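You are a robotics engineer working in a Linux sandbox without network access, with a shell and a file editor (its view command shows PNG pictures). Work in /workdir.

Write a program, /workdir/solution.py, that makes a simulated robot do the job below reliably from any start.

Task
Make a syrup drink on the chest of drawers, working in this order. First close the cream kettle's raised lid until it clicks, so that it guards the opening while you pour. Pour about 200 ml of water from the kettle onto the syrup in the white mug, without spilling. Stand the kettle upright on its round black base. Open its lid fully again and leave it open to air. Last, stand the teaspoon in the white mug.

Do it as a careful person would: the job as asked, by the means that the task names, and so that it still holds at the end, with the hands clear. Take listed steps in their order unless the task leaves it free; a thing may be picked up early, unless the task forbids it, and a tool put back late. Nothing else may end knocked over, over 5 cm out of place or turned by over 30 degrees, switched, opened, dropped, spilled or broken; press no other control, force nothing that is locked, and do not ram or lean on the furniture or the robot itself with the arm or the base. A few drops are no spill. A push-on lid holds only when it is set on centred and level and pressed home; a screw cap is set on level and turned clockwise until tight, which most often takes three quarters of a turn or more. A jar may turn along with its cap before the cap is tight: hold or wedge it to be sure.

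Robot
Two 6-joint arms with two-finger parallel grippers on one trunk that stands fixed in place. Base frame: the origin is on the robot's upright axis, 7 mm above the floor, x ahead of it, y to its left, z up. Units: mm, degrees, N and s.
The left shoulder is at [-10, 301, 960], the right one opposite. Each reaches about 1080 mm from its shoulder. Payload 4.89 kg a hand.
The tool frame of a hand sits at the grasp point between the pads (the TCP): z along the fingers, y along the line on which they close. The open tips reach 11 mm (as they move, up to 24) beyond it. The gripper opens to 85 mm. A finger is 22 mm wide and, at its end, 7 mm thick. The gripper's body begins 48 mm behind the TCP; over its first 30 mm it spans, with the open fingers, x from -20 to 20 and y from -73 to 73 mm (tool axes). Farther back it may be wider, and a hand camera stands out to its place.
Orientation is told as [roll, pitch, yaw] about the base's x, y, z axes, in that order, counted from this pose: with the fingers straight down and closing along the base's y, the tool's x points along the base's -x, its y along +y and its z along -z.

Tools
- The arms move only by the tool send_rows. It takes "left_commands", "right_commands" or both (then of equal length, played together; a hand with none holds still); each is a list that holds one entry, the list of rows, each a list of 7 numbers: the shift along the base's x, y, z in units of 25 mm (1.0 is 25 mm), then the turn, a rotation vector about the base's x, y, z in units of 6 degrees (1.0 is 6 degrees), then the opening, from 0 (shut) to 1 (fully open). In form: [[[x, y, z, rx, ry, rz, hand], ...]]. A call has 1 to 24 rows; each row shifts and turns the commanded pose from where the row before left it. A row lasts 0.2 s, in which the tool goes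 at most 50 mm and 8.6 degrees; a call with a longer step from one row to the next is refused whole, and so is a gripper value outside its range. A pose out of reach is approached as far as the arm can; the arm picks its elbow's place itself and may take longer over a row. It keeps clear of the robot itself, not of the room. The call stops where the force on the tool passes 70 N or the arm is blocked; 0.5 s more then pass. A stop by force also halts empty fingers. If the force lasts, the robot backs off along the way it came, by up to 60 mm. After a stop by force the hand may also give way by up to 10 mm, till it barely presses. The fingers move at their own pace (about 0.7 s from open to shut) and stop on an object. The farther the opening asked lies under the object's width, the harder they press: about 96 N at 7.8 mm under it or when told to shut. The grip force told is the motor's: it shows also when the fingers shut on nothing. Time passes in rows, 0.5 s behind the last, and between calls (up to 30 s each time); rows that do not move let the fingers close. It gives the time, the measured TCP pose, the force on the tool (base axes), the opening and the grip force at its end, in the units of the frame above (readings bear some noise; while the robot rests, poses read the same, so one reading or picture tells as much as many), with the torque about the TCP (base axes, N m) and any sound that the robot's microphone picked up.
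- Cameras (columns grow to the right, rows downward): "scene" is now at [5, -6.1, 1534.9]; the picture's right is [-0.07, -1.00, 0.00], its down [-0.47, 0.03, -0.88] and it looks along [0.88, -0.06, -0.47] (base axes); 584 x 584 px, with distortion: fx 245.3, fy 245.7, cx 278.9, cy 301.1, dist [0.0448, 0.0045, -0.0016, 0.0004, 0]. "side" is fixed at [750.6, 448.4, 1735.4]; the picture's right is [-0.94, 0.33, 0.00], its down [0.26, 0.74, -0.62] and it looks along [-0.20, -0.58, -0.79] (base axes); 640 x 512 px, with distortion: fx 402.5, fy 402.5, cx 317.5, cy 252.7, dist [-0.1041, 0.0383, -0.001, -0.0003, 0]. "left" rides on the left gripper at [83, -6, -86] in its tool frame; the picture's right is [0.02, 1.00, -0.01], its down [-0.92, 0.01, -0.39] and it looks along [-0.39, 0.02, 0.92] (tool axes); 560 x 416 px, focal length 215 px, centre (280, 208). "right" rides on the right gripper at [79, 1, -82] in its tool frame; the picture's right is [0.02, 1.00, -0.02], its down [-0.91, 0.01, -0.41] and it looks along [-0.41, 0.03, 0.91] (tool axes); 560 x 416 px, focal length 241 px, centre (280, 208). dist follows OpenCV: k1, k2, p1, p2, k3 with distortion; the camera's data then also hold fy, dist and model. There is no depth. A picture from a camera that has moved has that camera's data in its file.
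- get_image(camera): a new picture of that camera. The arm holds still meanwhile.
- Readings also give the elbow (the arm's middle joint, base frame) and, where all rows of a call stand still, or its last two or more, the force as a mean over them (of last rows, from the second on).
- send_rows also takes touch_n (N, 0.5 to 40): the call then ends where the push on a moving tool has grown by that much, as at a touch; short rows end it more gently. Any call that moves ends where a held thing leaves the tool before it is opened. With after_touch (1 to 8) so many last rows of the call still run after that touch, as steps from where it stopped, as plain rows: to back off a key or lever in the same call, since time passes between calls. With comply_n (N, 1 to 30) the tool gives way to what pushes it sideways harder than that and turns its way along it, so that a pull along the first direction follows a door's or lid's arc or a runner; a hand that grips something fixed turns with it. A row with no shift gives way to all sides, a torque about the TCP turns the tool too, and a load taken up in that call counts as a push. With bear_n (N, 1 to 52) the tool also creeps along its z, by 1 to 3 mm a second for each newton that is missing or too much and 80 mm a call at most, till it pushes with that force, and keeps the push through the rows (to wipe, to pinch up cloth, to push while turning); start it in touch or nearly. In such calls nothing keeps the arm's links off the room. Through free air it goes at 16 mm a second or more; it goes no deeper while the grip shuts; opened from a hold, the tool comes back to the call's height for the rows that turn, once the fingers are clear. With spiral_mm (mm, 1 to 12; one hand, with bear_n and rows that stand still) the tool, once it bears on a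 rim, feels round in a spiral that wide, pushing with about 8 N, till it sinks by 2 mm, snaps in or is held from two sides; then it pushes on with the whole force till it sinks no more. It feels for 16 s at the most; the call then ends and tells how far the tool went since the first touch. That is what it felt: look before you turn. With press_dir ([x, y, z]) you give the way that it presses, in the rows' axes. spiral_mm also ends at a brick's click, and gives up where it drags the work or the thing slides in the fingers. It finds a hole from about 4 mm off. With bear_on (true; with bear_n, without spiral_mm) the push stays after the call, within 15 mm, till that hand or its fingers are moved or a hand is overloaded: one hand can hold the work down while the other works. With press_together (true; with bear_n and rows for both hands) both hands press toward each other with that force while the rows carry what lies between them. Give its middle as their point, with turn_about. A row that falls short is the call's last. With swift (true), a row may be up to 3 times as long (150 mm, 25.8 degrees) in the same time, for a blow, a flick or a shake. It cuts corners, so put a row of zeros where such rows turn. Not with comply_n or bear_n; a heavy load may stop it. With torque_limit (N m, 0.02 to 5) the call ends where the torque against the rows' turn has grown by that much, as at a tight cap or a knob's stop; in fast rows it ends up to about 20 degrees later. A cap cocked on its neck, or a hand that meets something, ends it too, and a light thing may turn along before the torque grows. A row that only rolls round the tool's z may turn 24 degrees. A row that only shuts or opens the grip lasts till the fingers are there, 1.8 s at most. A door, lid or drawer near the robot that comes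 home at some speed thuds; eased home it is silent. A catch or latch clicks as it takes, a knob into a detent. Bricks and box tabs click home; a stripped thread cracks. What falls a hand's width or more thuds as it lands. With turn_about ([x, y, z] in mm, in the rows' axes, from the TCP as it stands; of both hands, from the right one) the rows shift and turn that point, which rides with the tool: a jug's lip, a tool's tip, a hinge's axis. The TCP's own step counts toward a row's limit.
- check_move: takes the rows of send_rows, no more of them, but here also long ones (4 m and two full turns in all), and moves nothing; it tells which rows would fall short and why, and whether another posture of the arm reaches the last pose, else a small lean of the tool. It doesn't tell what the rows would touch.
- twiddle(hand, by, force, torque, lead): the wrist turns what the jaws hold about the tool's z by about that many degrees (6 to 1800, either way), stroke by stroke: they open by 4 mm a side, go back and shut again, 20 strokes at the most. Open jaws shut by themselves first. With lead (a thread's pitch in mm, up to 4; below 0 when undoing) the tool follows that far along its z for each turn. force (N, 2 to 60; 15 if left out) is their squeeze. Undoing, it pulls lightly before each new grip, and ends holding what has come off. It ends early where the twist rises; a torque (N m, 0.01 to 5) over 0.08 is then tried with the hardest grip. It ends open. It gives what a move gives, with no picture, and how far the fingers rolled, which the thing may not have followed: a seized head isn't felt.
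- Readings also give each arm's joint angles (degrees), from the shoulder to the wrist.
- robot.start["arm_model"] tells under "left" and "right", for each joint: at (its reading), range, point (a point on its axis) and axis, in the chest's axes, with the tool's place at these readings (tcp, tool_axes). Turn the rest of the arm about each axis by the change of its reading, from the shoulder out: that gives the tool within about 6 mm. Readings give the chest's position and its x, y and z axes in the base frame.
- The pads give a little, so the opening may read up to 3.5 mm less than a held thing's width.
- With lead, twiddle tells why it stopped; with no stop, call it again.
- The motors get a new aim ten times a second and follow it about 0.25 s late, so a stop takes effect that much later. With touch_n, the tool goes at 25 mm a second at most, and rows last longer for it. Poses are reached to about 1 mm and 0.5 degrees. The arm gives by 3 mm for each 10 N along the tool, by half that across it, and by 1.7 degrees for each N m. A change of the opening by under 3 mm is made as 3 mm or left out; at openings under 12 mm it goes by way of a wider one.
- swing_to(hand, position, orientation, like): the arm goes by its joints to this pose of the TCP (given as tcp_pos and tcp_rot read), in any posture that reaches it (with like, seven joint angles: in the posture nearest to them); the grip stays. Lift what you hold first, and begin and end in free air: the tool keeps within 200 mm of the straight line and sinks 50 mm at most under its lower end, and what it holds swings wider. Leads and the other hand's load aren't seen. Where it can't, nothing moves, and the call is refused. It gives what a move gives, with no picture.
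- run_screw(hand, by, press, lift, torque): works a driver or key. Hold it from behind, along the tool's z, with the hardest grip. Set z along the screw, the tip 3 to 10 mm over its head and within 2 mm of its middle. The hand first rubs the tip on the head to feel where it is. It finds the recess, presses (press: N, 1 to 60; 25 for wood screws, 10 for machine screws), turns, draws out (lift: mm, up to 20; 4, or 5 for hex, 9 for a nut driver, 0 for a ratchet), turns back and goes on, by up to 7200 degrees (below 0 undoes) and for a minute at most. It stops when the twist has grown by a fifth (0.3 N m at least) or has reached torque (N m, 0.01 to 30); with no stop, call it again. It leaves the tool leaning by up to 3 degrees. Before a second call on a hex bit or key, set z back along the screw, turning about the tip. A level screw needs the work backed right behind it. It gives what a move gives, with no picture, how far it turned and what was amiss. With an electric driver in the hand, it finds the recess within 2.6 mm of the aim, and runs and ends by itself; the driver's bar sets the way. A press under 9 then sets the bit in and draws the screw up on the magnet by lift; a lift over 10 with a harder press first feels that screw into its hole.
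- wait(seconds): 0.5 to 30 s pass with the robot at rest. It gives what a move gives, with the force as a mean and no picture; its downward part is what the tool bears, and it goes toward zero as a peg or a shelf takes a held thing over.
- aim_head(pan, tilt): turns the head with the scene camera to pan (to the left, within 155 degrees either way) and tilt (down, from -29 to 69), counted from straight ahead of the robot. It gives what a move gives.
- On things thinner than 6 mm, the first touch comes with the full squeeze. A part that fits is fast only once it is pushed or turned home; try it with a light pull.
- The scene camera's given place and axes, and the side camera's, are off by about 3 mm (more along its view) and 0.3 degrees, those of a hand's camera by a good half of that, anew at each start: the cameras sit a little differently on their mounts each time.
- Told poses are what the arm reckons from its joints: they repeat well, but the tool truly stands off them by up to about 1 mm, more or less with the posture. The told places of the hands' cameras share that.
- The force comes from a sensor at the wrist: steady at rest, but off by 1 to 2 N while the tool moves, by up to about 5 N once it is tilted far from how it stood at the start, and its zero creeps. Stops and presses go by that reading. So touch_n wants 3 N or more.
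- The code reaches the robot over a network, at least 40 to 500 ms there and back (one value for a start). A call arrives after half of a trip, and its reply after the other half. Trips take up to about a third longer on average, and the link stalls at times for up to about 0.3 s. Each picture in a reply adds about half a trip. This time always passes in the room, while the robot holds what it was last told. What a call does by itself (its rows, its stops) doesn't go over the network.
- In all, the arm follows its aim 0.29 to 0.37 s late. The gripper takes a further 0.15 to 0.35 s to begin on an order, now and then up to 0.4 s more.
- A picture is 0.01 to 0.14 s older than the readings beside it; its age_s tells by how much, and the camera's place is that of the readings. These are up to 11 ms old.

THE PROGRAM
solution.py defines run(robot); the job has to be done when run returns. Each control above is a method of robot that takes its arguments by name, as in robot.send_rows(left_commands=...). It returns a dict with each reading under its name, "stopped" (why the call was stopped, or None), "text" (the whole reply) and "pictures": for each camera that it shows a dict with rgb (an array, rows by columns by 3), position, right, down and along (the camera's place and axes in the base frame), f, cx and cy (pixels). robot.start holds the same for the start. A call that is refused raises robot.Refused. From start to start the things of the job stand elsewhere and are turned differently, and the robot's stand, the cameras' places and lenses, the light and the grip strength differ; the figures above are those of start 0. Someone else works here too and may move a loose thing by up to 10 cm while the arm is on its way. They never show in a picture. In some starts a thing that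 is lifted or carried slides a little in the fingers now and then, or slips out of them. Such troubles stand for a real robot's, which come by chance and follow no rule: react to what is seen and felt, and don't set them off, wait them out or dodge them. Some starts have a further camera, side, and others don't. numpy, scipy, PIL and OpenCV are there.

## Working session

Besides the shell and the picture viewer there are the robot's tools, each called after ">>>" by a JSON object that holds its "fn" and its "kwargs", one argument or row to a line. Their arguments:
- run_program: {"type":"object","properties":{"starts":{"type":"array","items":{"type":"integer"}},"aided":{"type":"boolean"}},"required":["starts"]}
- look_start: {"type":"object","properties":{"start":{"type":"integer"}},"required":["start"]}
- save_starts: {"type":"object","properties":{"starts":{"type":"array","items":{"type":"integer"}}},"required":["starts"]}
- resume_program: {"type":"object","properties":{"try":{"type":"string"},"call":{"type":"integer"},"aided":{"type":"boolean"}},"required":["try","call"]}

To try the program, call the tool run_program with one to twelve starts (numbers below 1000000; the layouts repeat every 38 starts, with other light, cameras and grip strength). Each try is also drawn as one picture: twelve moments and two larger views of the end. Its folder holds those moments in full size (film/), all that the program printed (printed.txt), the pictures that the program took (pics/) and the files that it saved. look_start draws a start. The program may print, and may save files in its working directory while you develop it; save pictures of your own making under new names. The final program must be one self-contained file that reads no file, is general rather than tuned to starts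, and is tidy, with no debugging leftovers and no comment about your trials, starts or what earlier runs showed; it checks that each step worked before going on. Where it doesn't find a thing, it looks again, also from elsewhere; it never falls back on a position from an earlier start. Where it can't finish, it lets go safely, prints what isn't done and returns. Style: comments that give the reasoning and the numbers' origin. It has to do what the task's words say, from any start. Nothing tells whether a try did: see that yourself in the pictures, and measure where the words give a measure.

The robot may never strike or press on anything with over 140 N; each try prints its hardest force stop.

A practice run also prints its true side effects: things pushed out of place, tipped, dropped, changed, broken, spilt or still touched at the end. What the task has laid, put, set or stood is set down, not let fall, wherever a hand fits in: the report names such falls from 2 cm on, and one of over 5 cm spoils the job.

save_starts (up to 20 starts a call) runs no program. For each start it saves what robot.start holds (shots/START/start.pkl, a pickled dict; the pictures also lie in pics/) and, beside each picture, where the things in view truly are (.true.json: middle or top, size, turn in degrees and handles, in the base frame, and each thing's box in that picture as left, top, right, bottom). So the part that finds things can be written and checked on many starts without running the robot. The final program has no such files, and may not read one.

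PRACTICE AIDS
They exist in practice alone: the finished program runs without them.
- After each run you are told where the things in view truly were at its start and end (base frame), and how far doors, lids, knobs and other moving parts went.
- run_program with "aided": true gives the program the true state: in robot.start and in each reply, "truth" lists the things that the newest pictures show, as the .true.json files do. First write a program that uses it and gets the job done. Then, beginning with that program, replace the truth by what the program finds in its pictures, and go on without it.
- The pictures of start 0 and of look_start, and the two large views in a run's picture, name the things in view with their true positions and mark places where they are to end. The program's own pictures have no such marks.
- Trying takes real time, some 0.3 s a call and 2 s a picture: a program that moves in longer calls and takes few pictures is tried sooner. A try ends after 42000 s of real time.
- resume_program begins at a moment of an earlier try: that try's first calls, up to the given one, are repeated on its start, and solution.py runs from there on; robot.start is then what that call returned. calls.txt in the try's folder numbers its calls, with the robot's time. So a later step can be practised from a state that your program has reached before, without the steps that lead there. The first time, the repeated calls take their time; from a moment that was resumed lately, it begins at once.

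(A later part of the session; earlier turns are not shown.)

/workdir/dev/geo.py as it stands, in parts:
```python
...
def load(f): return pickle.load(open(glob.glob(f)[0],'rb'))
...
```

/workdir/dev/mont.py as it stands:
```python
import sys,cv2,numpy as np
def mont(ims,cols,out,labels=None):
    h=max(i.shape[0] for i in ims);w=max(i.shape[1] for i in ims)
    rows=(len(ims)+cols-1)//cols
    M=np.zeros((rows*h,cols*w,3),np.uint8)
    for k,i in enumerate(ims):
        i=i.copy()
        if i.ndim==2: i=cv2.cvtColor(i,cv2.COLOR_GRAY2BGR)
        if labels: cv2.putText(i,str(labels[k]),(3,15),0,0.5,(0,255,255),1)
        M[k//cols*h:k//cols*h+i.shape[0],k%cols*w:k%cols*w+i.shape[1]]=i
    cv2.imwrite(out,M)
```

>>> {"fn": "run_program", "kwargs": {
  "starts": [293,298,299,300,301,302,303,304,305,306,307,308]
}}

```text
start 293: the program ran to its end; ended at 298 s after 233 calls; force stops 0; side effects: none; picture: runs/032_start293/film.png
truly, at the start (base frame, mm): kettle lid middle [737.0, -281.0, 1056.0], turned to 82.0 degrees (shut 0.0, open 82.0); kettle middle [736.0, -260.0, 900.0], turned -90.0 degrees; mug middle [735.0, -44.0, 835.0], turned 68.0 degrees; kettle base middle [736.0, -229.0, 799.0], turned -90.0 degrees; teaspoon middle [854.0, 170.0, 795.0], turned -167.0 degrees
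truly, at the end (base frame, mm): kettle lid middle [736.0, -280.0, 1056.0], turned to 82.0 degrees (shut 0.0, open 82.0); kettle middle [735.0, -259.0, 900.0], turned -88.0 degrees; mug middle [735.0, -44.0, 835.0], turned 68.0 degrees; kettle base middle [736.0, -229.0, 799.0], turned -90.0 degrees; teaspoon middle [726.0, -68.0, 851.0], turned 62.0 degrees
truly, parts that move: kettle lid turns from 0 (shut) to 82 (open) degrees: 82 at the start, -0 to 82 on the way, 82 at the end; kettle switch turns from 0 (shut) to 14 (open) degrees: 0 at the start, 0 to 0 on the way, 0 at the end; top chest drawer slides from 0 (shut) to 337 (open) mm: 0 at the start, 0 to 0 on the way, 0 at the end; second chest drawer slides from 0 (shut) to 337 (open) mm: 0 at the start, 0 to 0 on the way, 0 at the end
Poured 199 ml.

start 298: the program ran to its end; ended at 308 s after 238 calls; force stops 0; side effects: none; picture: runs/032_start298/film.png
truly, at the start (base frame, mm): kettle lid middle [761.0, -252.0, 1061.0], turned to 82.0 degrees (shut 0.0, open 82.0); kettle middle [759.0, -230.0, 905.0], turned -88.0 degrees; mug middle [683.0, 62.0, 840.0], turned 24.0 degrees; kettle base middle [758.0, -199.0, 804.0], turned -88.0 degrees; teaspoon middle [694.0, 284.0, 800.0], turned 29.0 degrees
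truly, at the end (base frame, mm): kettle lid middle [758.0, -250.0, 1061.0], turned to 82.0 degrees (shut 0.0, open 82.0); kettle middle [757.0, -229.0, 905.0], turned -88.0 degrees; mug middle [683.0, 62.0, 840.0], turned 24.0 degrees; kettle base middle [758.0, -199.0, 804.0], turned -88.0 degrees; teaspoon middle [674.0, 51.0, 856.0], turned 166.0 degrees
truly, parts that move: kettle lid turns from 0 (shut) to 82 (open) degrees: 82 at the start, -0 to 82 on the way, 82 at the end; kettle switch turns from 0 (shut) to 14 (open) degrees: 0 at the start, 0 to 0 on the way, 0 at the end; top chest drawer slides from 0 (shut) to 337 (open) mm: 0 at the start, 0 to 0 on the way, 0 at the end; second chest drawer slides from 0 (shut) to 337 (open) mm: 0 at the start, 0 to 0 on the way, 0 at the end
Poured 196 ml.
Trouble: the left arm was stopped: stopped in row 6 (left hand): the held thing left the tool; the commanded pose is now the measured one.

start 299: the program ran to its end; ended at 285 s after 212 calls; force stops 0; side effects: none; picture: runs/032_start299/film.png
truly, at the start (base frame, mm): kettle lid middle [766.0, -227.0, 1086.0], turned to 82.0 degrees (shut 0.0, open 82.0); kettle middle [764.0, -205.0, 925.0], turned -86.0 degrees; mug middle [741.0, -5.0, 857.0], turned 84.0 degrees; kettle base middle [762.0, -173.0, 821.0], turned -86.0 degrees; teaspoon middle [724.0, 327.0, 816.0], turned 174.0 degrees
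truly, at the end (base frame, mm): kettle lid middle [766.0, -227.0, 1086.0], turned to 82.0 degrees (shut 0.0, open 82.0); kettle middle [764.0, -205.0, 925.0], turned -84.0 degrees; mug middle [741.0, -5.0, 857.0], turned 84.0 degrees; kettle base middle [762.0, -173.0, 821.0], turned -86.0 degrees; teaspoon middle [739.0, -32.0, 874.0], turned 86.0 degrees
truly, parts that move: kettle lid turns from 0 (shut) to 82 (open) degrees: 82 at the start, -0 to 82 on the way, 82 at the end; kettle switch turns from 0 (shut) to 14 (open) degrees: 0 at the start, 0 to 0 on the way, 0 at the end; top chest drawer slides from 0 (shut) to 349 (open) mm: 0 at the start, 0 to 0 on the way, 0 at the end; second chest drawer slides from 0 (shut) to 349 (open) mm: 0 at the start, 0 to 0 on the way, 0 at the end
Poured 198 ml.

start 300: the program ran to its end; ended at 275 s after 226 calls; force stops 0; side effects: none; picture: runs/032_start300/film.png
truly, at the start (base frame, mm): kettle lid middle [703.0, -348.0, 1064.0], turned to 82.0 degrees (shut 0.0, open 82.0); kettle middle [704.0, -326.0, 906.0], turned -96.0 degrees; mug middle [643.0, -53.0, 839.0], turned 23.0 degrees; kettle base middle [708.0, -295.0, 803.0], turned -96.0 degrees; teaspoon middle [748.0, 82.0, 799.0], turned 104.0 degrees
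truly, at the end (base frame, mm): kettle lid middle [704.0, -342.0, 1064.0], turned to 81.9 degrees (shut 0.0, open 82.0); kettle middle [705.0, -320.0, 906.0], turned -94.0 degrees; mug middle [643.0, -53.0, 839.0], turned 23.0 degrees; kettle base middle [707.0, -295.0, 803.0], turned -96.0 degrees; teaspoon middle [634.0, -65.0, 856.0], turned 149.0 degrees
truly, parts that move: kettle lid turns from 0 (shut) to 82 (open) degrees: 82 at the start, 0 to 82 on the way, 81.9 at the end; kettle switch turns from 0 (shut) to 14 (open) degrees: 0 at the start, 0 to 0 on the way, 0 at the end; top chest drawer slides from 0 (shut) to 343 (open) mm: 0 at the start, 0 to 0 on the way, 0 at the end; second chest drawer slides from 0 (shut) to 343 (open) mm: 0 at the start, 0 to 0 on the way, 0 at the end
Poured 198 ml.

start 301: the program ran to its end; ended at 400 s after 276 calls; force stops 0; side effects: none; picture: runs/032_start301/film.png
truly, at the start (base frame, mm): kettle lid middle [785.0, -238.0, 1077.0], turned to 82.0 degrees (shut 0.0, open 82.0); kettle middle [784.0, -216.0, 918.0], turned -89.0 degrees; mug middle [814.0, 48.0, 852.0], turned 10.0 degrees; kettle base middle [784.0, -184.0, 816.0], turned -89.0 degrees; teaspoon middle [763.0, 262.0, 811.0], turned 160.0 degrees
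truly, at the end (base frame, mm): kettle lid middle [787.0, -240.0, 1077.0], turned to 82.0 degrees (shut 0.0, open 82.0); kettle middle [787.0, -218.0, 918.0], turned -91.0 degrees; mug middle [814.0, 48.0, 852.0], turned 10.0 degrees; kettle base middle [784.0, -184.0, 816.0], turned -89.0 degrees; teaspoon middle [803.0, 50.0, 869.0], turned -150.0 degrees
truly, parts that move: kettle lid turns from 0 (shut) to 82 (open) degrees: 82 at the start, -0 to 82 on the way, 82 at the end; kettle switch turns from 0 (shut) to 14 (open) degrees: 0 at the start, 0 to 0 on the way, 0 at the end; top chest drawer slides from 0 (shut) to 343 (open) mm: 0 at the start, 0 to 0 on the way, 0 at the end; second chest drawer slides from 0 (shut) to 343 (open) mm: 0 at the start, 0 to 0 on the way, 0 at the end
Poured 198 ml.
Trouble: the left arm was stopped: stopped in row 6 (left hand): the held thing left the tool; the commanded pose is now the measured one.
Trouble: the left arm was stopped: stopped in row 5 (left hand): the held thing left the tool; the commanded pose is now the measured one.

start 302: the program ran to its end; ended at 310 s after 204 calls; force stops 0; side effects: none; picture: runs/032_start302/film.png
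truly, at the start (base frame, mm): kettle lid middle [789.0, -284.0, 1110.0], turned to 82.0 degrees (shut 0.0, open 82.0); kettle middle [790.0, -261.0, 947.0], turned -95.0 degrees; mug middle [792.0, -28.0, 879.0], turned 22.0 degrees; kettle base middle [793.0, -229.0, 842.0], turned -95.0 degrees; teaspoon middle [869.0, 185.0, 838.0], turned -119.0 degrees
truly, at the end (base frame, mm): kettle lid middle [789.0, -284.0, 1110.0], turned to 81.8 degrees (shut 0.0, open 82.0); kettle middle [790.0, -262.0, 947.0], turned -94.0 degrees; mug middle [792.0, -28.0, 879.0], turned 22.0 degrees; kettle base middle [793.0, -229.0, 842.0], turned -95.0 degrees; teaspoon middle [783.0, -39.0, 896.0], turned 153.0 degrees
truly, parts that move: kettle lid turns from 0 (shut) to 82 (open) degrees: 82 at the start, -0 to 82 on the way, 81.8 at the end; kettle switch turns from 0 (shut) to 14 (open) degrees: 0 at the start, 0 to 0 on the way, 0 at the end; top chest drawer slides from 0 (shut) to 352 (open) mm: 0 at the start, 0 to 0 on the way, 0 at the end; second chest drawer slides from 0 (shut) to 352 (open) mm: 0 at the start, 0 to 0 on the way, 0 at the end
Poured 206 ml.

start 303: the program ran to its end; ended at 373 s after 242 calls; force stops 0; side effects: none; picture: runs/032_start303/film.png
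truly, at the start (base frame, mm): kettle lid middle [820.0, -159.0, 1098.0], turned to 82.0 degrees (shut 0.0, open 82.0); kettle middle [818.0, -137.0, 936.0], turned -86.0 degrees; mug middle [871.0, 123.0, 868.0], turned 178.0 degrees; kettle base middle [816.0, -105.0, 832.0], turned -86.0 degrees; teaspoon middle [756.0, 382.0, 827.0], turned 15.0 degrees
truly, at the end (base frame, mm): kettle lid middle [817.0, -159.0, 1098.0], turned to 82.0 degrees (shut 0.0, open 82.0); kettle middle [815.0, -137.0, 936.0], turned -86.0 degrees; mug middle [871.0, 123.0, 868.0], turned 178.0 degrees; kettle base middle [815.0, -105.0, 832.0], turned -86.0 degrees; teaspoon middle [895.0, 115.0, 886.0], turned 121.0 degrees
truly, parts that move: kettle lid turns from 0 (shut) to 82 (open) degrees: 82 at the start, -0 to 82 on the way, 82 at the end; kettle switch turns from 0 (shut) to 14 (open) degrees: 0 at the start, 0 to 0 on the way, 0 at the end; top chest drawer slides from 0 (shut) to 350 (open) mm: 0 at the start, 0 to 0 on the way, 0 at the end; second chest drawer slides from 0 (shut) to 350 (open) mm: 0 at the start, 0 to 0 on the way, 0 at the end
Poured 193 ml.

start 304: the program ran to its end; ended at 402 s after 227 calls; force stops 0; side effects: none; picture: runs/032_start304/film.png
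truly, at the start (base frame, mm): kettle lid middle [755.0, -349.0, 1036.0], turned to 82.0 degrees (shut 0.0, open 82.0); kettle middle [757.0, -328.0, 881.0], turned -97.0 degrees; mug middle [827.0, -72.0, 817.0], turned 98.0 degrees; kettle base middle [760.0, -297.0, 782.0], turned -97.0 degrees; teaspoon middle [830.0, 129.0, 778.0], turned -89.0 degrees
truly, at the end (base frame, mm): kettle lid middle [754.0, -352.0, 1036.0], turned to 81.9 degrees (shut 0.0, open 82.0); kettle middle [755.0, -331.0, 882.0], turned -96.0 degrees; mug middle [827.0, -72.0, 817.0], turned 98.0 degrees; kettle base middle [760.0, -297.0, 782.0], turned -97.0 degrees; teaspoon middle [837.0, -86.0, 834.0], turned -164.0 degrees
truly, parts that move: kettle lid turns from 0 (shut) to 82 (open) degrees: 82 at the start, 0 to 82 on the way, 81.9 at the end; kettle switch turns from 0 (shut) to 14 (open) degrees: 0 at the start, 0 to 0 on the way, 0 at the end; top chest drawer slides from 0 (shut) to 334 (open) mm: 0 at the start, 0 to 0 on the way, 0 at the end; second chest drawer slides from 0 (shut) to 334 (open) mm: 0 at the start, 0 to 0 on the way, 0 at the end
Poured 199 ml.

start 305: the program ran to its end; ended at 285 s after 208 calls; force stops 0; side effects: none; picture: runs/032_start305/film.png
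truly, at the start (base frame, mm): kettle lid middle [806.0, -152.0, 1097.0], turned to 82.0 degrees (shut 0.0, open 82.0); kettle middle [804.0, -130.0, 936.0], turned -87.0 degrees; mug middle [769.0, 132.0, 869.0], turned -88.0 degrees; kettle base middle [803.0, -98.0, 832.0], turned -87.0 degrees; teaspoon middle [709.0, 431.0, 828.0], turned -148.0 degrees
truly, at the end (base frame, mm): kettle lid middle [806.0, -151.0, 1097.0], turned to 81.9 degrees (shut 0.0, open 82.0); kettle middle [804.0, -129.0, 936.0], turned -85.0 degrees; mug middle [769.0, 132.0, 869.0], turned -88.0 degrees; kettle base middle [802.0, -98.0, 832.0], turned -87.0 degrees; teaspoon middle [777.0, 148.0, 886.0], turned 167.0 degrees
truly, parts that move: kettle lid turns from 0 (shut) to 82 (open) degrees: 82 at the start, 0 to 82 on the way, 81.9 at the end; kettle switch turns from 0 (shut) to 14 (open) degrees: 0 at the start, 0 to 0 on the way, 0 at the end; top chest drawer slides from 0 (shut) to 348 (open) mm: 0 at the start, 0 to 0 on the way, 0 at the end; second chest drawer slides from 0 (shut) to 348 (open) mm: 0 at the start, 0 to 0 on the way, 0 at the end
Poured 199 ml.

start 306: the program ran to its end; ended at 339 s after 218 calls; force stops 0; side effects: none; picture: runs/032_start306/film.png
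truly, at the start (base frame, mm): kettle lid middle [742.0, -316.0, 1060.0], turned to 82.0 degrees (shut 0.0, open 82.0); kettle middle [744.0, -295.0, 905.0], turned -96.0 degrees; mug middle [747.0, -40.0, 839.0], turned -76.0 degrees; kettle base middle [747.0, -264.0, 804.0], turned -96.0 degrees; teaspoon middle [825.0, 253.0, 800.0], turned -68.0 degrees; kettle switch middle [647.0, -309.0, 830.0], turned to 0.0 degrees (shut 0.0, open 14.0)
truly, at the end (base frame, mm): kettle lid middle [741.0, -315.0, 1060.0], turned to 81.9 degrees (shut 0.0, open 82.0); kettle middle [742.0, -294.0, 905.0], turned -95.0 degrees; mug middle [747.0, -40.0, 839.0], turned -76.0 degrees; kettle base middle [747.0, -264.0, 804.0], turned -96.0 degrees; teaspoon middle [750.0, -28.0, 856.0], turned 154.0 degrees
truly, parts that move: kettle lid turns from 0 (shut) to 82 (open) degrees: 82 at the start, -0 to 82 on the way, 81.9 at the end; kettle switch turns from 0 (shut) to 14 (open) degrees: 0 at the start, 0 to 0 on the way, 0 at the end; top chest drawer slides from 0 (shut) to 337 (open) mm: 0 at the start, 0 to 0 on the way, 0 at the end; second chest drawer slides from 0 (shut) to 337 (open) mm: 0 at the start, 0 to 0 on the way, 0 at the end
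Poured 203 ml.

start 307: the program ran to its end; ended at 286 s after 217 calls; force stops 0; side effects: none; picture: runs/032_start307/film.png
truly, at the start (base frame, mm): kettle lid middle [753.0, -217.0, 1081.0], turned to 82.0 degrees (shut 0.0, open 82.0); kettle middle [751.0, -196.0, 922.0], turned -88.0 degrees; mug middle [628.0, 322.0, 856.0], turned 35.0 degrees; kettle base middle [750.0, -164.0, 820.0], turned -88.0 degrees; teaspoon middle [764.0, 352.0, 815.0], turned -66.0 degrees
truly, at the end (base frame, mm): kettle lid middle [752.0, -217.0, 1081.0], turned to 81.9 degrees (shut 0.0, open 82.0); kettle middle [751.0, -195.0, 922.0], turned -88.0 degrees; mug middle [628.0, 322.0, 856.0], turned 35.0 degrees; kettle base middle [750.0, -164.0, 820.0], turned -88.0 degrees; teaspoon middle [621.0, 317.0, 873.0], turned -151.0 degrees
truly, parts that move: kettle lid turns from 0 (shut) to 82 (open) degrees: 82 at the start, -0 to 82 on the way, 81.9 at the end; kettle switch turns from 0 (shut) to 14 (open) degrees: 0 at the start, 0 to 0.3 on the way, 0 at the end; top chest drawer slides from 0 (shut) to 343 (open) mm: 0 at the start, 0 to 0 on the way, 0 at the end
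Poured 208 ml.

start 308: the program ran to its end; ended at 281 s after 201 calls; force stops 0; side effects: none; picture: runs/032_start308/film.png
truly, at the start (base frame, mm): kettle lid middle [773.0, -304.0, 1087.0], turned to 82.0 degrees (shut 0.0, open 82.0); kettle middle [774.0, -282.0, 925.0], turned -92.0 degrees; mug middle [789.0, -12.0, 858.0], turned -1.0 degrees; kettle base middle [775.0, -250.0, 821.0], turned -92.0 degrees; teaspoon middle [866.0, 325.0, 816.0], turned 176.0 degrees
truly, at the end (base frame, mm): kettle lid middle [772.0, -305.0, 1087.0], turned to 81.9 degrees (shut 0.0, open 82.0); kettle middle [773.0, -283.0, 925.0], turned -92.0 degrees; mug middle [789.0, -12.0, 858.0], turned -1.0 degrees; kettle base middle [775.0, -250.0, 821.0], turned -92.0 degrees; teaspoon middle [764.0, -19.0, 875.0], turned 60.0 degrees
truly, parts that move: kettle lid turns from 0 (shut) to 82 (open) degrees: 82 at the start, -0 to 82 on the way, 81.9 at the end; kettle switch turns from 0 (shut) to 14 (open) degrees: 0 at the start, 0 to 0 on the way, 0 at the end; top chest drawer slides from 0 (shut) to 350 (open) mm: 0 at the start, 0 to 0 on the way, 0 at the end; second chest drawer slides from 0 (shut) to 350 (open) mm: 0 at the start, 0 to 0 on the way, 0 at the end
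Poured 202 ml.
Trouble: the spoon does not stand in the mug.
```

View /workdir/runs/032_start308/film.png

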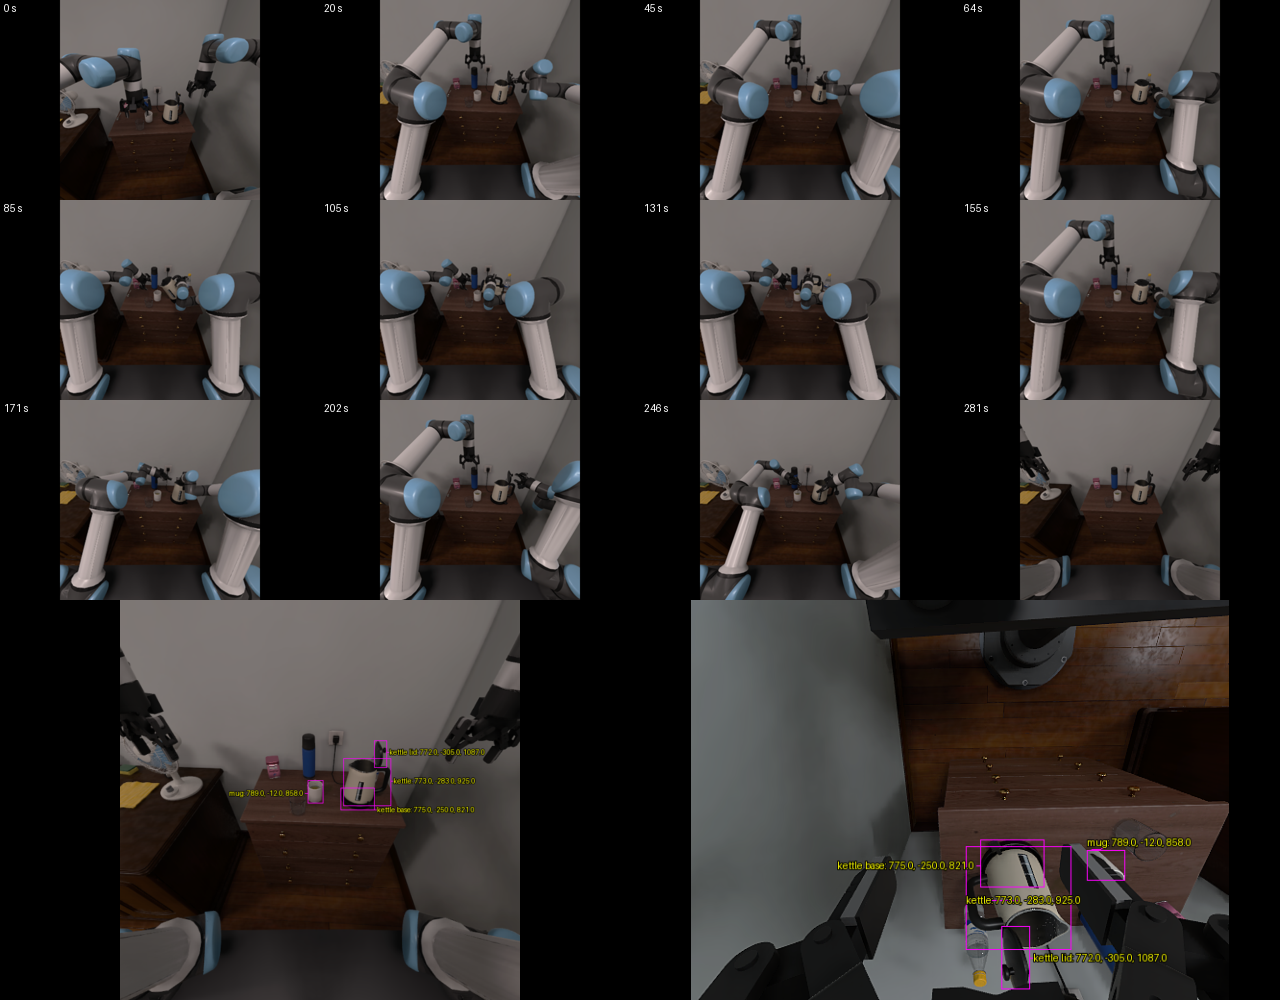

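View /workdir/runs/032_start301/film.png

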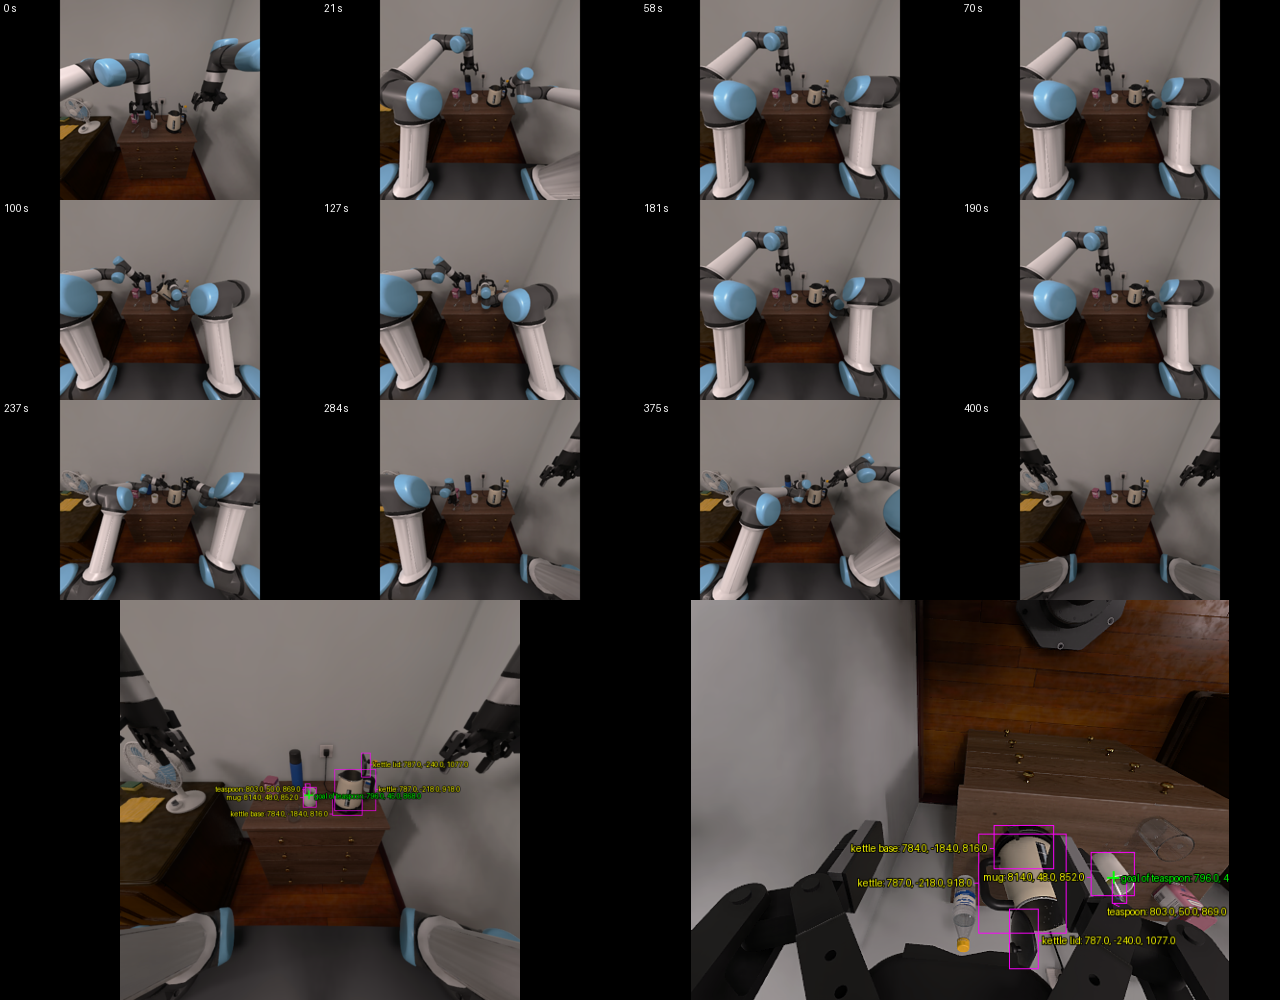

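```bash
cd /workdir; tail -25 runs/032_start308/calls.txt | cut -c1-200; ls runs/032_start308/pics | tail -12; echo; grep -n -i "left the tool" -B6 -A2 runs/032_start301/calls.txt runs/032_start298/calls.txt | cut -c1-220; grep -n "def spoon_in_mug" -A22 solution.py; cat /tmp/h.py
```

```text
177 229.0 s send_rows
178 237.7 s send_rows
179 241.5 s send_rows
180 245.2 s send_rows
181 245.4 s get_image
182 245.8 s get_image
183 246.0 s get_image
184 250.9 s send_rows
185 251.1 s get_image
186 251.3 s get_image
187 251.6 s get_image
188 255.6 s send_rows
189 257.1 s send_rows
190 258.7 s send_rows
191 262.0 s send_rows
192 266.4 s send_rows
193 270.6 s send_rows
194 270.8 s get_image
195 272.3 s send_rows
196 272.5 s get_image
197 273.6 s send_rows
198 275.1 s send_rows
199 275.2 s get_image
200 276.3 s send_rows
201 280.7 s send_rows
212_right.json
212_right.png
213_left.json
213_left.png
214_scene.json
214_scene.png
222_left.json
222_left.png
224_left.json
224_left.png
227_left.json
227_left.png

787:def spoon_in_mug(view, mug, level):
788-    """Whether the spoon's handle, some 20 degrees wide, shows as a grey spoke across the yellow drink."""
789-    angle, radius = np.moveaxis(grid(np.arange(0, 360, 3), np.arange(15, 30, 2)), -1, 0)
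790-    tint = view.sample(view.channel(SYRUP), mug.at(ring(radius, level, angle)))
791-    tint = ndimage.uniform_filter1d(tint, 3, axis=0, mode="wrap")
792-    spoke = np.minimum(np.roll(tint, 8, axis=0), np.roll(tint, -8, axis=0)) - tint
793-    return np.median(spoke.max(axis=0)) > 0.3
794-
795-
796-# ---------------------------------------------------------------------------
797-# The workplace as it was last seen, and the room that is left in it.
798-# ---------------------------------------------------------------------------
799-
800-# Radius and height of what else stands on the chest.
801-OTHERS = {"flask": (39, 266), "tin": (55, 117), "bottle": (34, 215), "tumbler": (41, 93)}
802-# Colour, radius, lower and upper end of the part by which each is found.
803-COLOURED = {"flask": (BLUE, 37, 8, 160), "tin": (PINK, 44, 0, 114), "bottle": (YELLOW, 15, 200, 213)}
804-SOLID = -np.inf  # the inner radius of a post that has no bore
805-
806-
807-class Room:
808-    def __init__(self, kettle, top, wall):
809-        self.kettle, self.top, self.wall, self.scale = kettle, top, wall, kettle.scale
exec(open('/workdir/dev/D.py').read())
import json,re
def VJ(f):
    p=json.load(open(f[:-4]+'.json')); p['rgb']=cv2.imread(f)[...,::-1]
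    return p
def view(f,opening):
    p=VJ(f); R=np.array([p['right'],p['down'],p['along']]).T@np.array([[0.02,1,-.01],[-.92,.01,-.39],[-.39,.02,.92]])
    T=np.eye(4); T[:3,:3]=Rotation.from_matrix(R).as_matrix(); T[:3,3]=np.array(p['position'])-T[:3,:3]@[83,-6,-86]
    return View('left',p,np.zeros((0,4)),T,opening)
```

```bash
cd /workdir && cat > /tmp/m.py <<'E'
import cv2,glob,json,sys,re,numpy as np
def crop(f,P,k=3,r=45):
    p=json.load(open(f[:-4]+'.json')); im=cv2.imread(f); d=np.array(P)-p['position']; z=d@p['along']
    u=int(p['cx']+p['f']*(d@p['right'])/z); v=int(p['cy']+p['f']*(d@p['down'])/z)
    im=cv2.copyMakeBorder(im,r,r,r,r,0); return cv2.resize(im[v:v+2*r,u:u+2*r],None,fx=k,fy=k,interpolation=cv2.INTER_CUBIC)
M={293:(735,-44,835),298:(683,62,840),299:(741,-5,857),300:(643,-53,839),301:(814,48,852),302:(792,-28,879),303:(871,123,868),304:(827,-72,817),305:(769,132,869),306:(747,-40,839),307:(628,322,856),308:(789,-12,858)}
A=[]
for s,P in M.items():
    fs=sorted(glob.glob(f'runs/032_start{s}/pics/*_left.png'))
    for f in fs[-3:] if s==308 else fs[-1:]:
        a=crop(f,np.add(P,(0,0,40))); cv2.putText(a,str(s),(4,16),0,.5,(0,255,255)); A.append(a)
A.append(0*A[0]); cv2.imwrite('/tmp/a.png',np.vstack([np.hstack(A[i:i+5]) for i in (0,5,10)]))
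E
python3 /tmp/m.py
```

```text
(no output)
```

View /tmp/a.png

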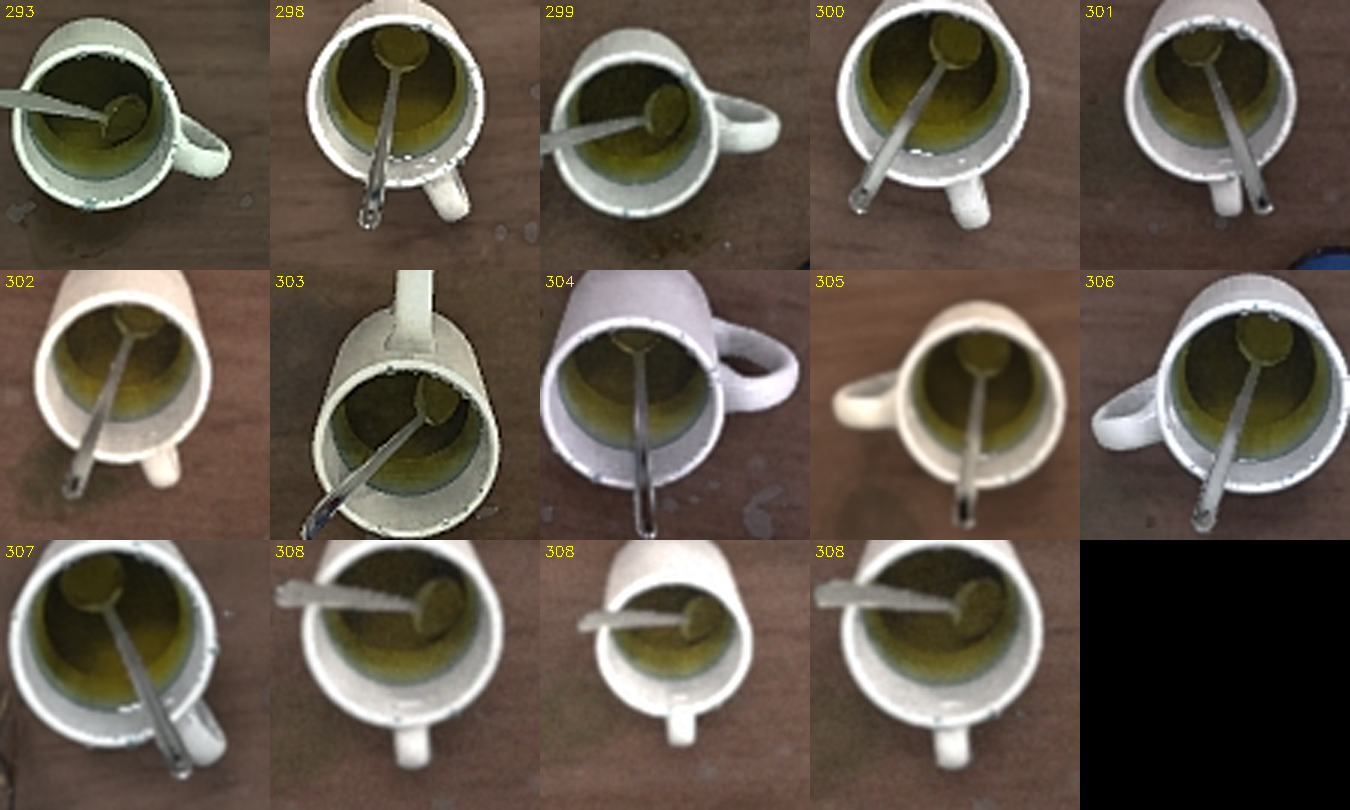

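```bash
cd /workdir && cat > /tmp/m2.py <<'E'
exec(open('/tmp/m.py').read().split('A=[]')[0])
A=[]
for s in (304,293,298):
    fs=sorted(glob.glob(f'runs/032_start{s}/pics/*_left.png'))
    for f in (fs[1],fs[2],fs[-1]):
        a=crop(f,np.add(M[s],(0,0,-40)),2,90); cv2.putText(a,f'{s} {f[-12:-4]}',(4,16),0,.5,(0,255,255)); A.append(cv2.resize(a,(360,360)))
cv2.imwrite('/tmp/a.png',np.vstack([np.hstack(A[i:i+3]) for i in (0,3,6)]))
E
python3 /tmp/m2.py; sed -n '/^class View/,/^class Thing/p' solution.py; cat dev/D.py | head -30; ls runs/032_start304 runs/032_start304/pics | head -30; cat runs/032_start304/pics/000_left.json
```

```text
class View:
    """A picture with its camera and what of the robot stands in its way:
    balls, and for a hand's camera the pose and opening of its own gripper."""

    def __init__(self, camera, picture, balls, tool=None, opening=0.0):
        self.camera, self.balls, self.tool, self.opening = camera, balls, tool, opening
        self.eye = np.array(picture["position"], float)
        self.axes = np.array([picture["right"], picture["down"], picture["along"]], float)
        self.focal = np.array([picture["f"], picture.get("fy", picture["f"])])
        self.centre = np.array([picture["cx"], picture["cy"]]) - 0.5  # as array indices
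        self.lens = picture.get("dist", np.zeros(5))
        # Differences of logarithms depend neither on the light nor on the colour
        # cast. The 8 grey levels added keep the grain in black things small.
        self.tone = np.log(cv2.GaussianBlur(np.asarray(picture["rgb"], np.float32), (0, 0), 0.6) + 8)
        self.light = self.channel(LIGHT)

    def channel(self, weights):
        return self.tone @ np.float32(weights)

    def pixel_size(self, points):
        return np.linalg.norm(points - self.eye, axis=-1) / self.focal[0]

    def project(self, points):
        local = (points - self.eye) @ self.axes.T
        x, y = np.moveaxis(local[..., :2] / np.maximum(local[..., 2:], 1.0), -1, 0)
        k1, k2, p1, p2, k3 = self.lens
        r = np.minimum(x * x + y * y, 4.0)
        gain = 1 + r * (k1 + r * (k2 + r * k3)) + 2 * p1 * y + 2 * p2 * x
        return np.stack([x * gain + p2 * r, y * gain + p1 * r], -1) * self.focal + self.centre

    def sees(self, points):
        pixels = self.project(points)
        seen = np.all((pixels > 2) & (pixels < np.array(self.light.shape[::-1]) - 3), axis=-1)
        if self.tool is not None:
            # Where the line of sight crosses the near and the far face of the fingers.
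            eye, points_here = (apply(np.linalg.inv(self.tool), p) for p in (self.eye, points))
            rays = (points_here - eye) / np.maximum(eye[0] - points_here[..., :1], 1e-3)
            for face in (14, -14):
                _, y, z = np.moveaxis(eye + rays * (eye[0] - face), -1, 0)
                outside = np.abs(y) - self.opening / 2
                seen &= (z > 26) | ((z > -42) & (outside < -2)) | (outside > 12 + np.maximum(0, -5 - z) * 2.5)
        return seen & ~hidden(points, self.eye, self.balls)

    def sample(self, image, points):
        """The image's values at a table (rows by columns) of points."""
        pixels = np.clip(self.project(points), -1e4, 1e4).astype(np.float32)
        blocks = np.array_split(pixels, len(pixels) // 30000 + 1)  # OpenCV's size limit
        return np.concatenate([cv2.remap(image, block, None, cv2.INTER_LINEAR, borderMode=cv2.BORDER_REPLICATE)
                               for block in blocks])

    def pattern(self, image, places, spots):
        """The image's values at spots (towards the camera, sideways, up) round each place."""
        towards = unit((self.eye - places) * (1, 1, 0))
        axes = np.stack([towards, np.cross(Z, towards), np.broadcast_to(Z, towards.shape)], axis=1)
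        return self.sample(image, places[:, None] + spots @ axes)

    def edges(self, points, brighter, reach, colour=LIGHT):
        """How far off each point the nearest strong step towards `brighter` lies, and its contrast."""
        size = self.pixel_size(points)[:, None]
        share = np.linspace(-1, 1, 41)
        reach = np.maximum(reach, 2.5 * size)
        half = np.maximum(0.8 * size, reach / 20)
        image = np.exp(self.channel(colour))
        dark, bright = (self.sample(image, points[:, None] + (reach * share + side)[..., None] * brighter[:, None])
                        for side in (-half, half))
        best = np.argmax((bright - dark) * (1 - 0.4 * share**2), axis=1)
        contrast = np.log(bright / dark)[np.arange(len(points)), best]
        return reach[:, 0] * share[best], np.where(np.abs(share[best]) < 1, contrast, 0)


def grid(*ranges):
    return np.stack(np.meshgrid(*ranges, indexing="ij"), -1).astype(float)


def ring(radius, height, angles):
    return np.asarray(radius)[..., None] * heading(np.asarray(angles, float)) + np.asarray(height)[..., None] * Z


def edge(points, brighter, shown=True):
    """Outline rows: point, direction of the edge, direction to its brighter side."""
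    rows = np.c_[points, np.gradient(points, axis=0), np.broadcast_to(brighter, points.shape)]
    return rows[np.broadcast_to(shown, len(rows))]


def flanks(centres, radii, eye, light):
    """The two outlines of a light or dark round body, as seen from the eye."""
    steps = np.gradient(centres, axis=0)
    along, radii = unit(steps), np.broadcast_to(radii, len(centres))
    slope = np.gradient(radii) / np.linalg.norm(steps, axis=1)
    height = np.sum((eye - centres) * along, axis=1)
    level = eye - centres - height[:, None] * along
    cos = np.clip((radii + slope * height) / np.linalg.norm(level, axis=1), -1, 1)[:, None]
    outwards = [cos * unit(level) + side * np.sqrt(1 - cos**2) * np.cross(along, unit(level)) for side in (-1, 1)]
    return np.vstack([edge(centres + radii[:, None] * out, -out if light else out, np.abs(cos[:, 0]) < 0.9)
                      for out in outwards])


class Thing:
# dev loader: all src + helpers
DBG=[]
import glob,pickle,sys,os,time
sys.path.insert(0,'/workdir/dev')
from mont import mont
for _f in sorted(glob.glob('/workdir/src/*.py')): exec(compile(open(_f).read(),_f,'exec'))
exec(open('/workdir/dev/aid.py').read())
def P(f):
    p=pickle.load(open(sorted(glob.glob(f if f[0]=='/' else '/workdir/'+f))[0],'rb'))
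    if p['rgb'].ndim<3: p['rgb']=cv2.imdecode(p['rgb'],1)
    return p
R8=sorted(glob.glob('/workdir/runs/008*'))
class _R: pass
def V(f):
    p=P(f) if isinstance(f,str) else f; r=_R(); r.start=p['read']; A=Arms(r); c=p['cam']
    balls=np.vstack([A.balls(h) for h in HANDS if h!=c]); balls[:,3]=np.maximum(balls[:,3],16)
    v=View(c,p,balls,*((A.measured(c),A.gap(c)) if c in HANDS else ())); v.p=p; v.T=p['truth']; v.A=A; return v
def draw(v,things=(),pts=(),k=2,crop=None,g=.7):
    im=cv2.resize((255*(v.p['rgb'][...,::-1]/255.)**g).astype('uint8'),None,fx=k,fy=k,interpolation=cv2.INTER_CUBIC); al=[]
    for P_,col in [(t.seen_edges(v)[0],(0,255,0)) for t in things]+[(p,(0,0,255)) for p in pts]:
        for q in (v.project(np.reshape(P_,(-1,3)))+.5)*k-.5:
            if abs(q).max()<5000: cv2.circle(im,tuple(np.round(q).astype(int).tolist()),1,col,-1); al.append(q)
    if crop and al:
        c=(np.min(al,0)+np.max(al,0))/2; return cv2.getRectSubPix(im,crop,tuple(np.round(c).tolist()))
    return im
def err(t,K,s):
    d,r=difference(K,t.pose); return np.r_[d,r,100*(t.scale/s-1),100*t.match]
def calib(outline,q0,views,truth,reach=(5,4,3,3)):
    q=np.array(q0,float)
    for rc in reach:
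runs/032_start304:
calls.txt
film
film.png
pics
printed.txt
solution.py

runs/032_start304/pics:
000_left.json
000_left.png
000_right.json
000_right.png
000_scene.json
000_scene.png
000_side.json
000_side.png
005_left.json
005_left.png
006_right.json
006_right.png
007_scene.json
007_scene.png
010_left.json
010_left.png
012_right.json
012_right.png
015_right.json
015_right.png
017_left.json
{"position": [306.3, 27.5, 1306.3], "right": [-0.1127, 0.9936, -0.0042], "down": [0.8815, 0.102, 0.4609], "along": [0.4584, 0.0484, -0.8874], "f": 253.5, "cx": 280.0, "cy": 208.0, "age_s": 0.047}
```

View /tmp/a.png

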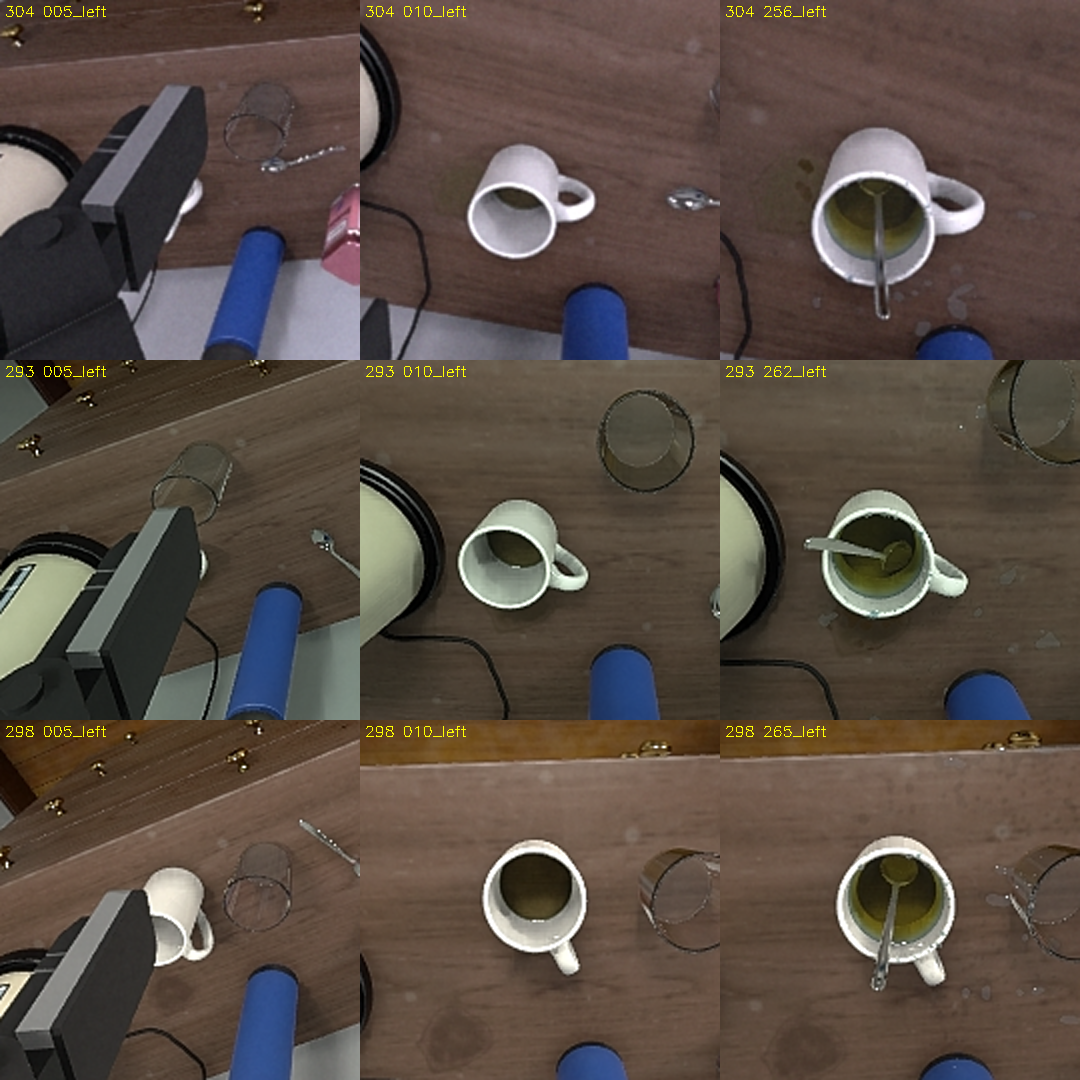

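```bash
cd /workdir && cat > /tmp/m3.py <<'E'
exec(open('/tmp/m.py').read().split('A=[]')[0])
s=int(sys.argv[1]); A=[]
for f in sorted(glob.glob(f'runs/032_start{s}/pics/*_left.png')):
    p=json.load(open(f[:-4]+'.json'))
    if np.linalg.norm(np.subtract(p['position'],M[s]))<390 and 30<int(f[-12:-9])<190:
        try: a=crop(f,np.add(M[s],(0,0,20)),1.5,105)
        except Exception: continue
        a=cv2.resize(a,(315,315)); cv2.putText(a,f'{s} {f[-12:-4]}',(4,16),0,.5,(0,255,255)); A.append(a)
A=A[:16]
while len(A)%4: A.append(0*A[0])
cv2.imwrite('/tmp/a.png',np.vstack([np.hstack(A[i:i+4]) for i in range(0,len(A),4)]))
E
python3 /tmp/m3.py 304
```

```text
(no output)
```

View /tmp/a.png

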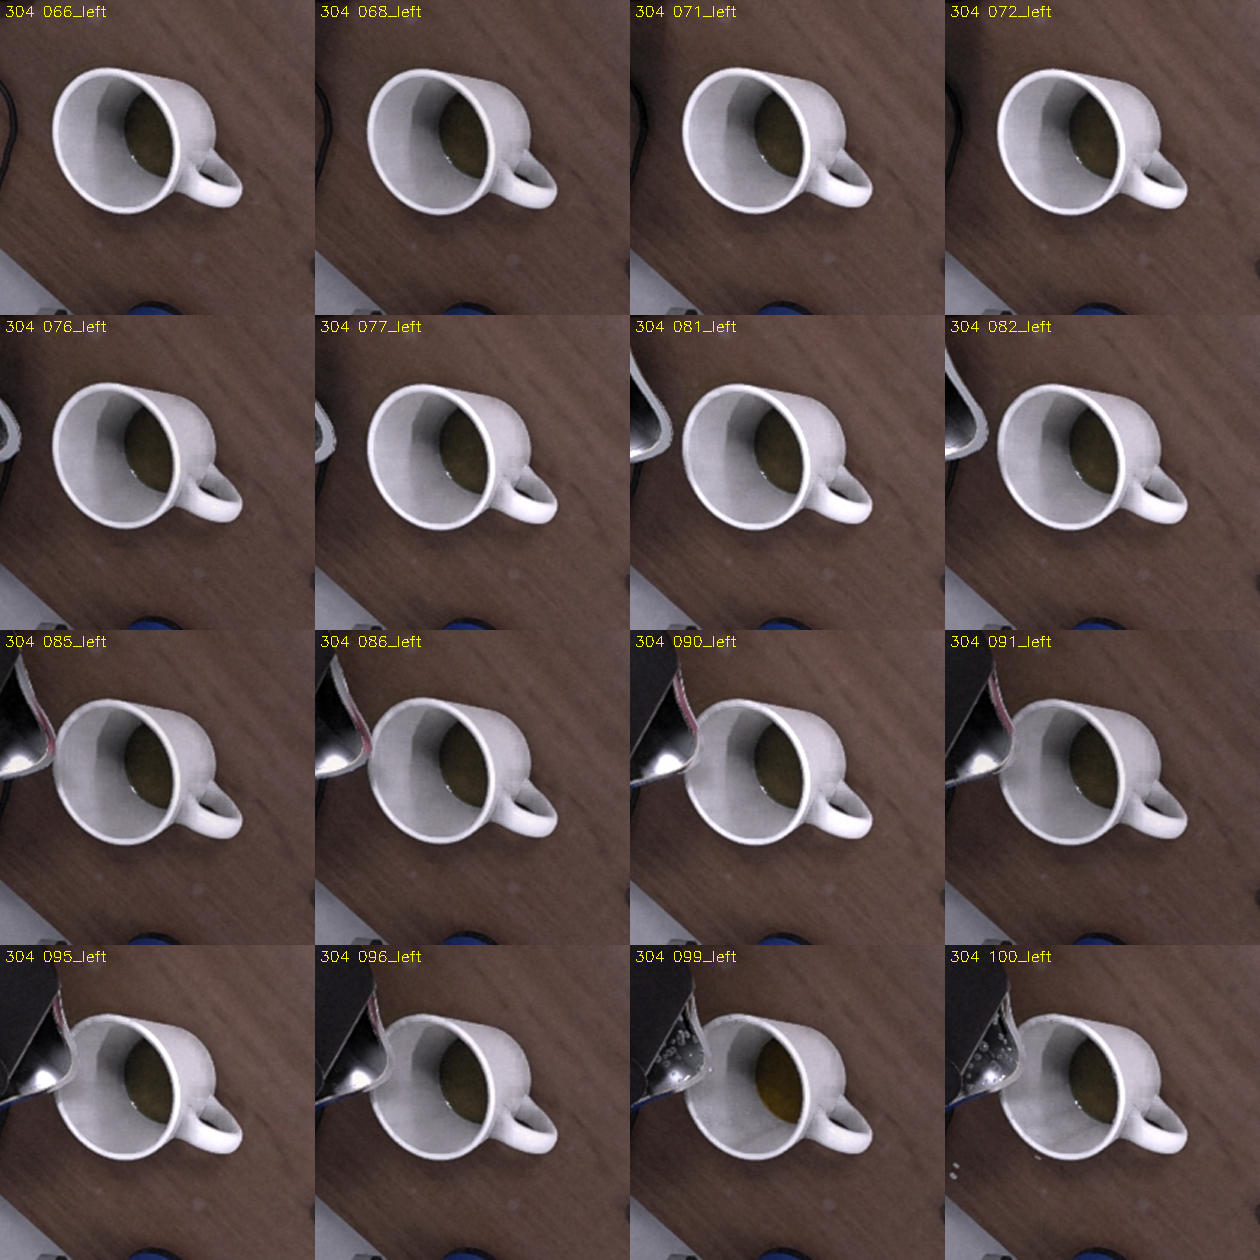

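```bash
cd /workdir && sed -i 's/A=A\[:16\]/A=A[-16:]/' /tmp/m3.py && python3 /tmp/m3.py 304
```

```text
(no output)
```

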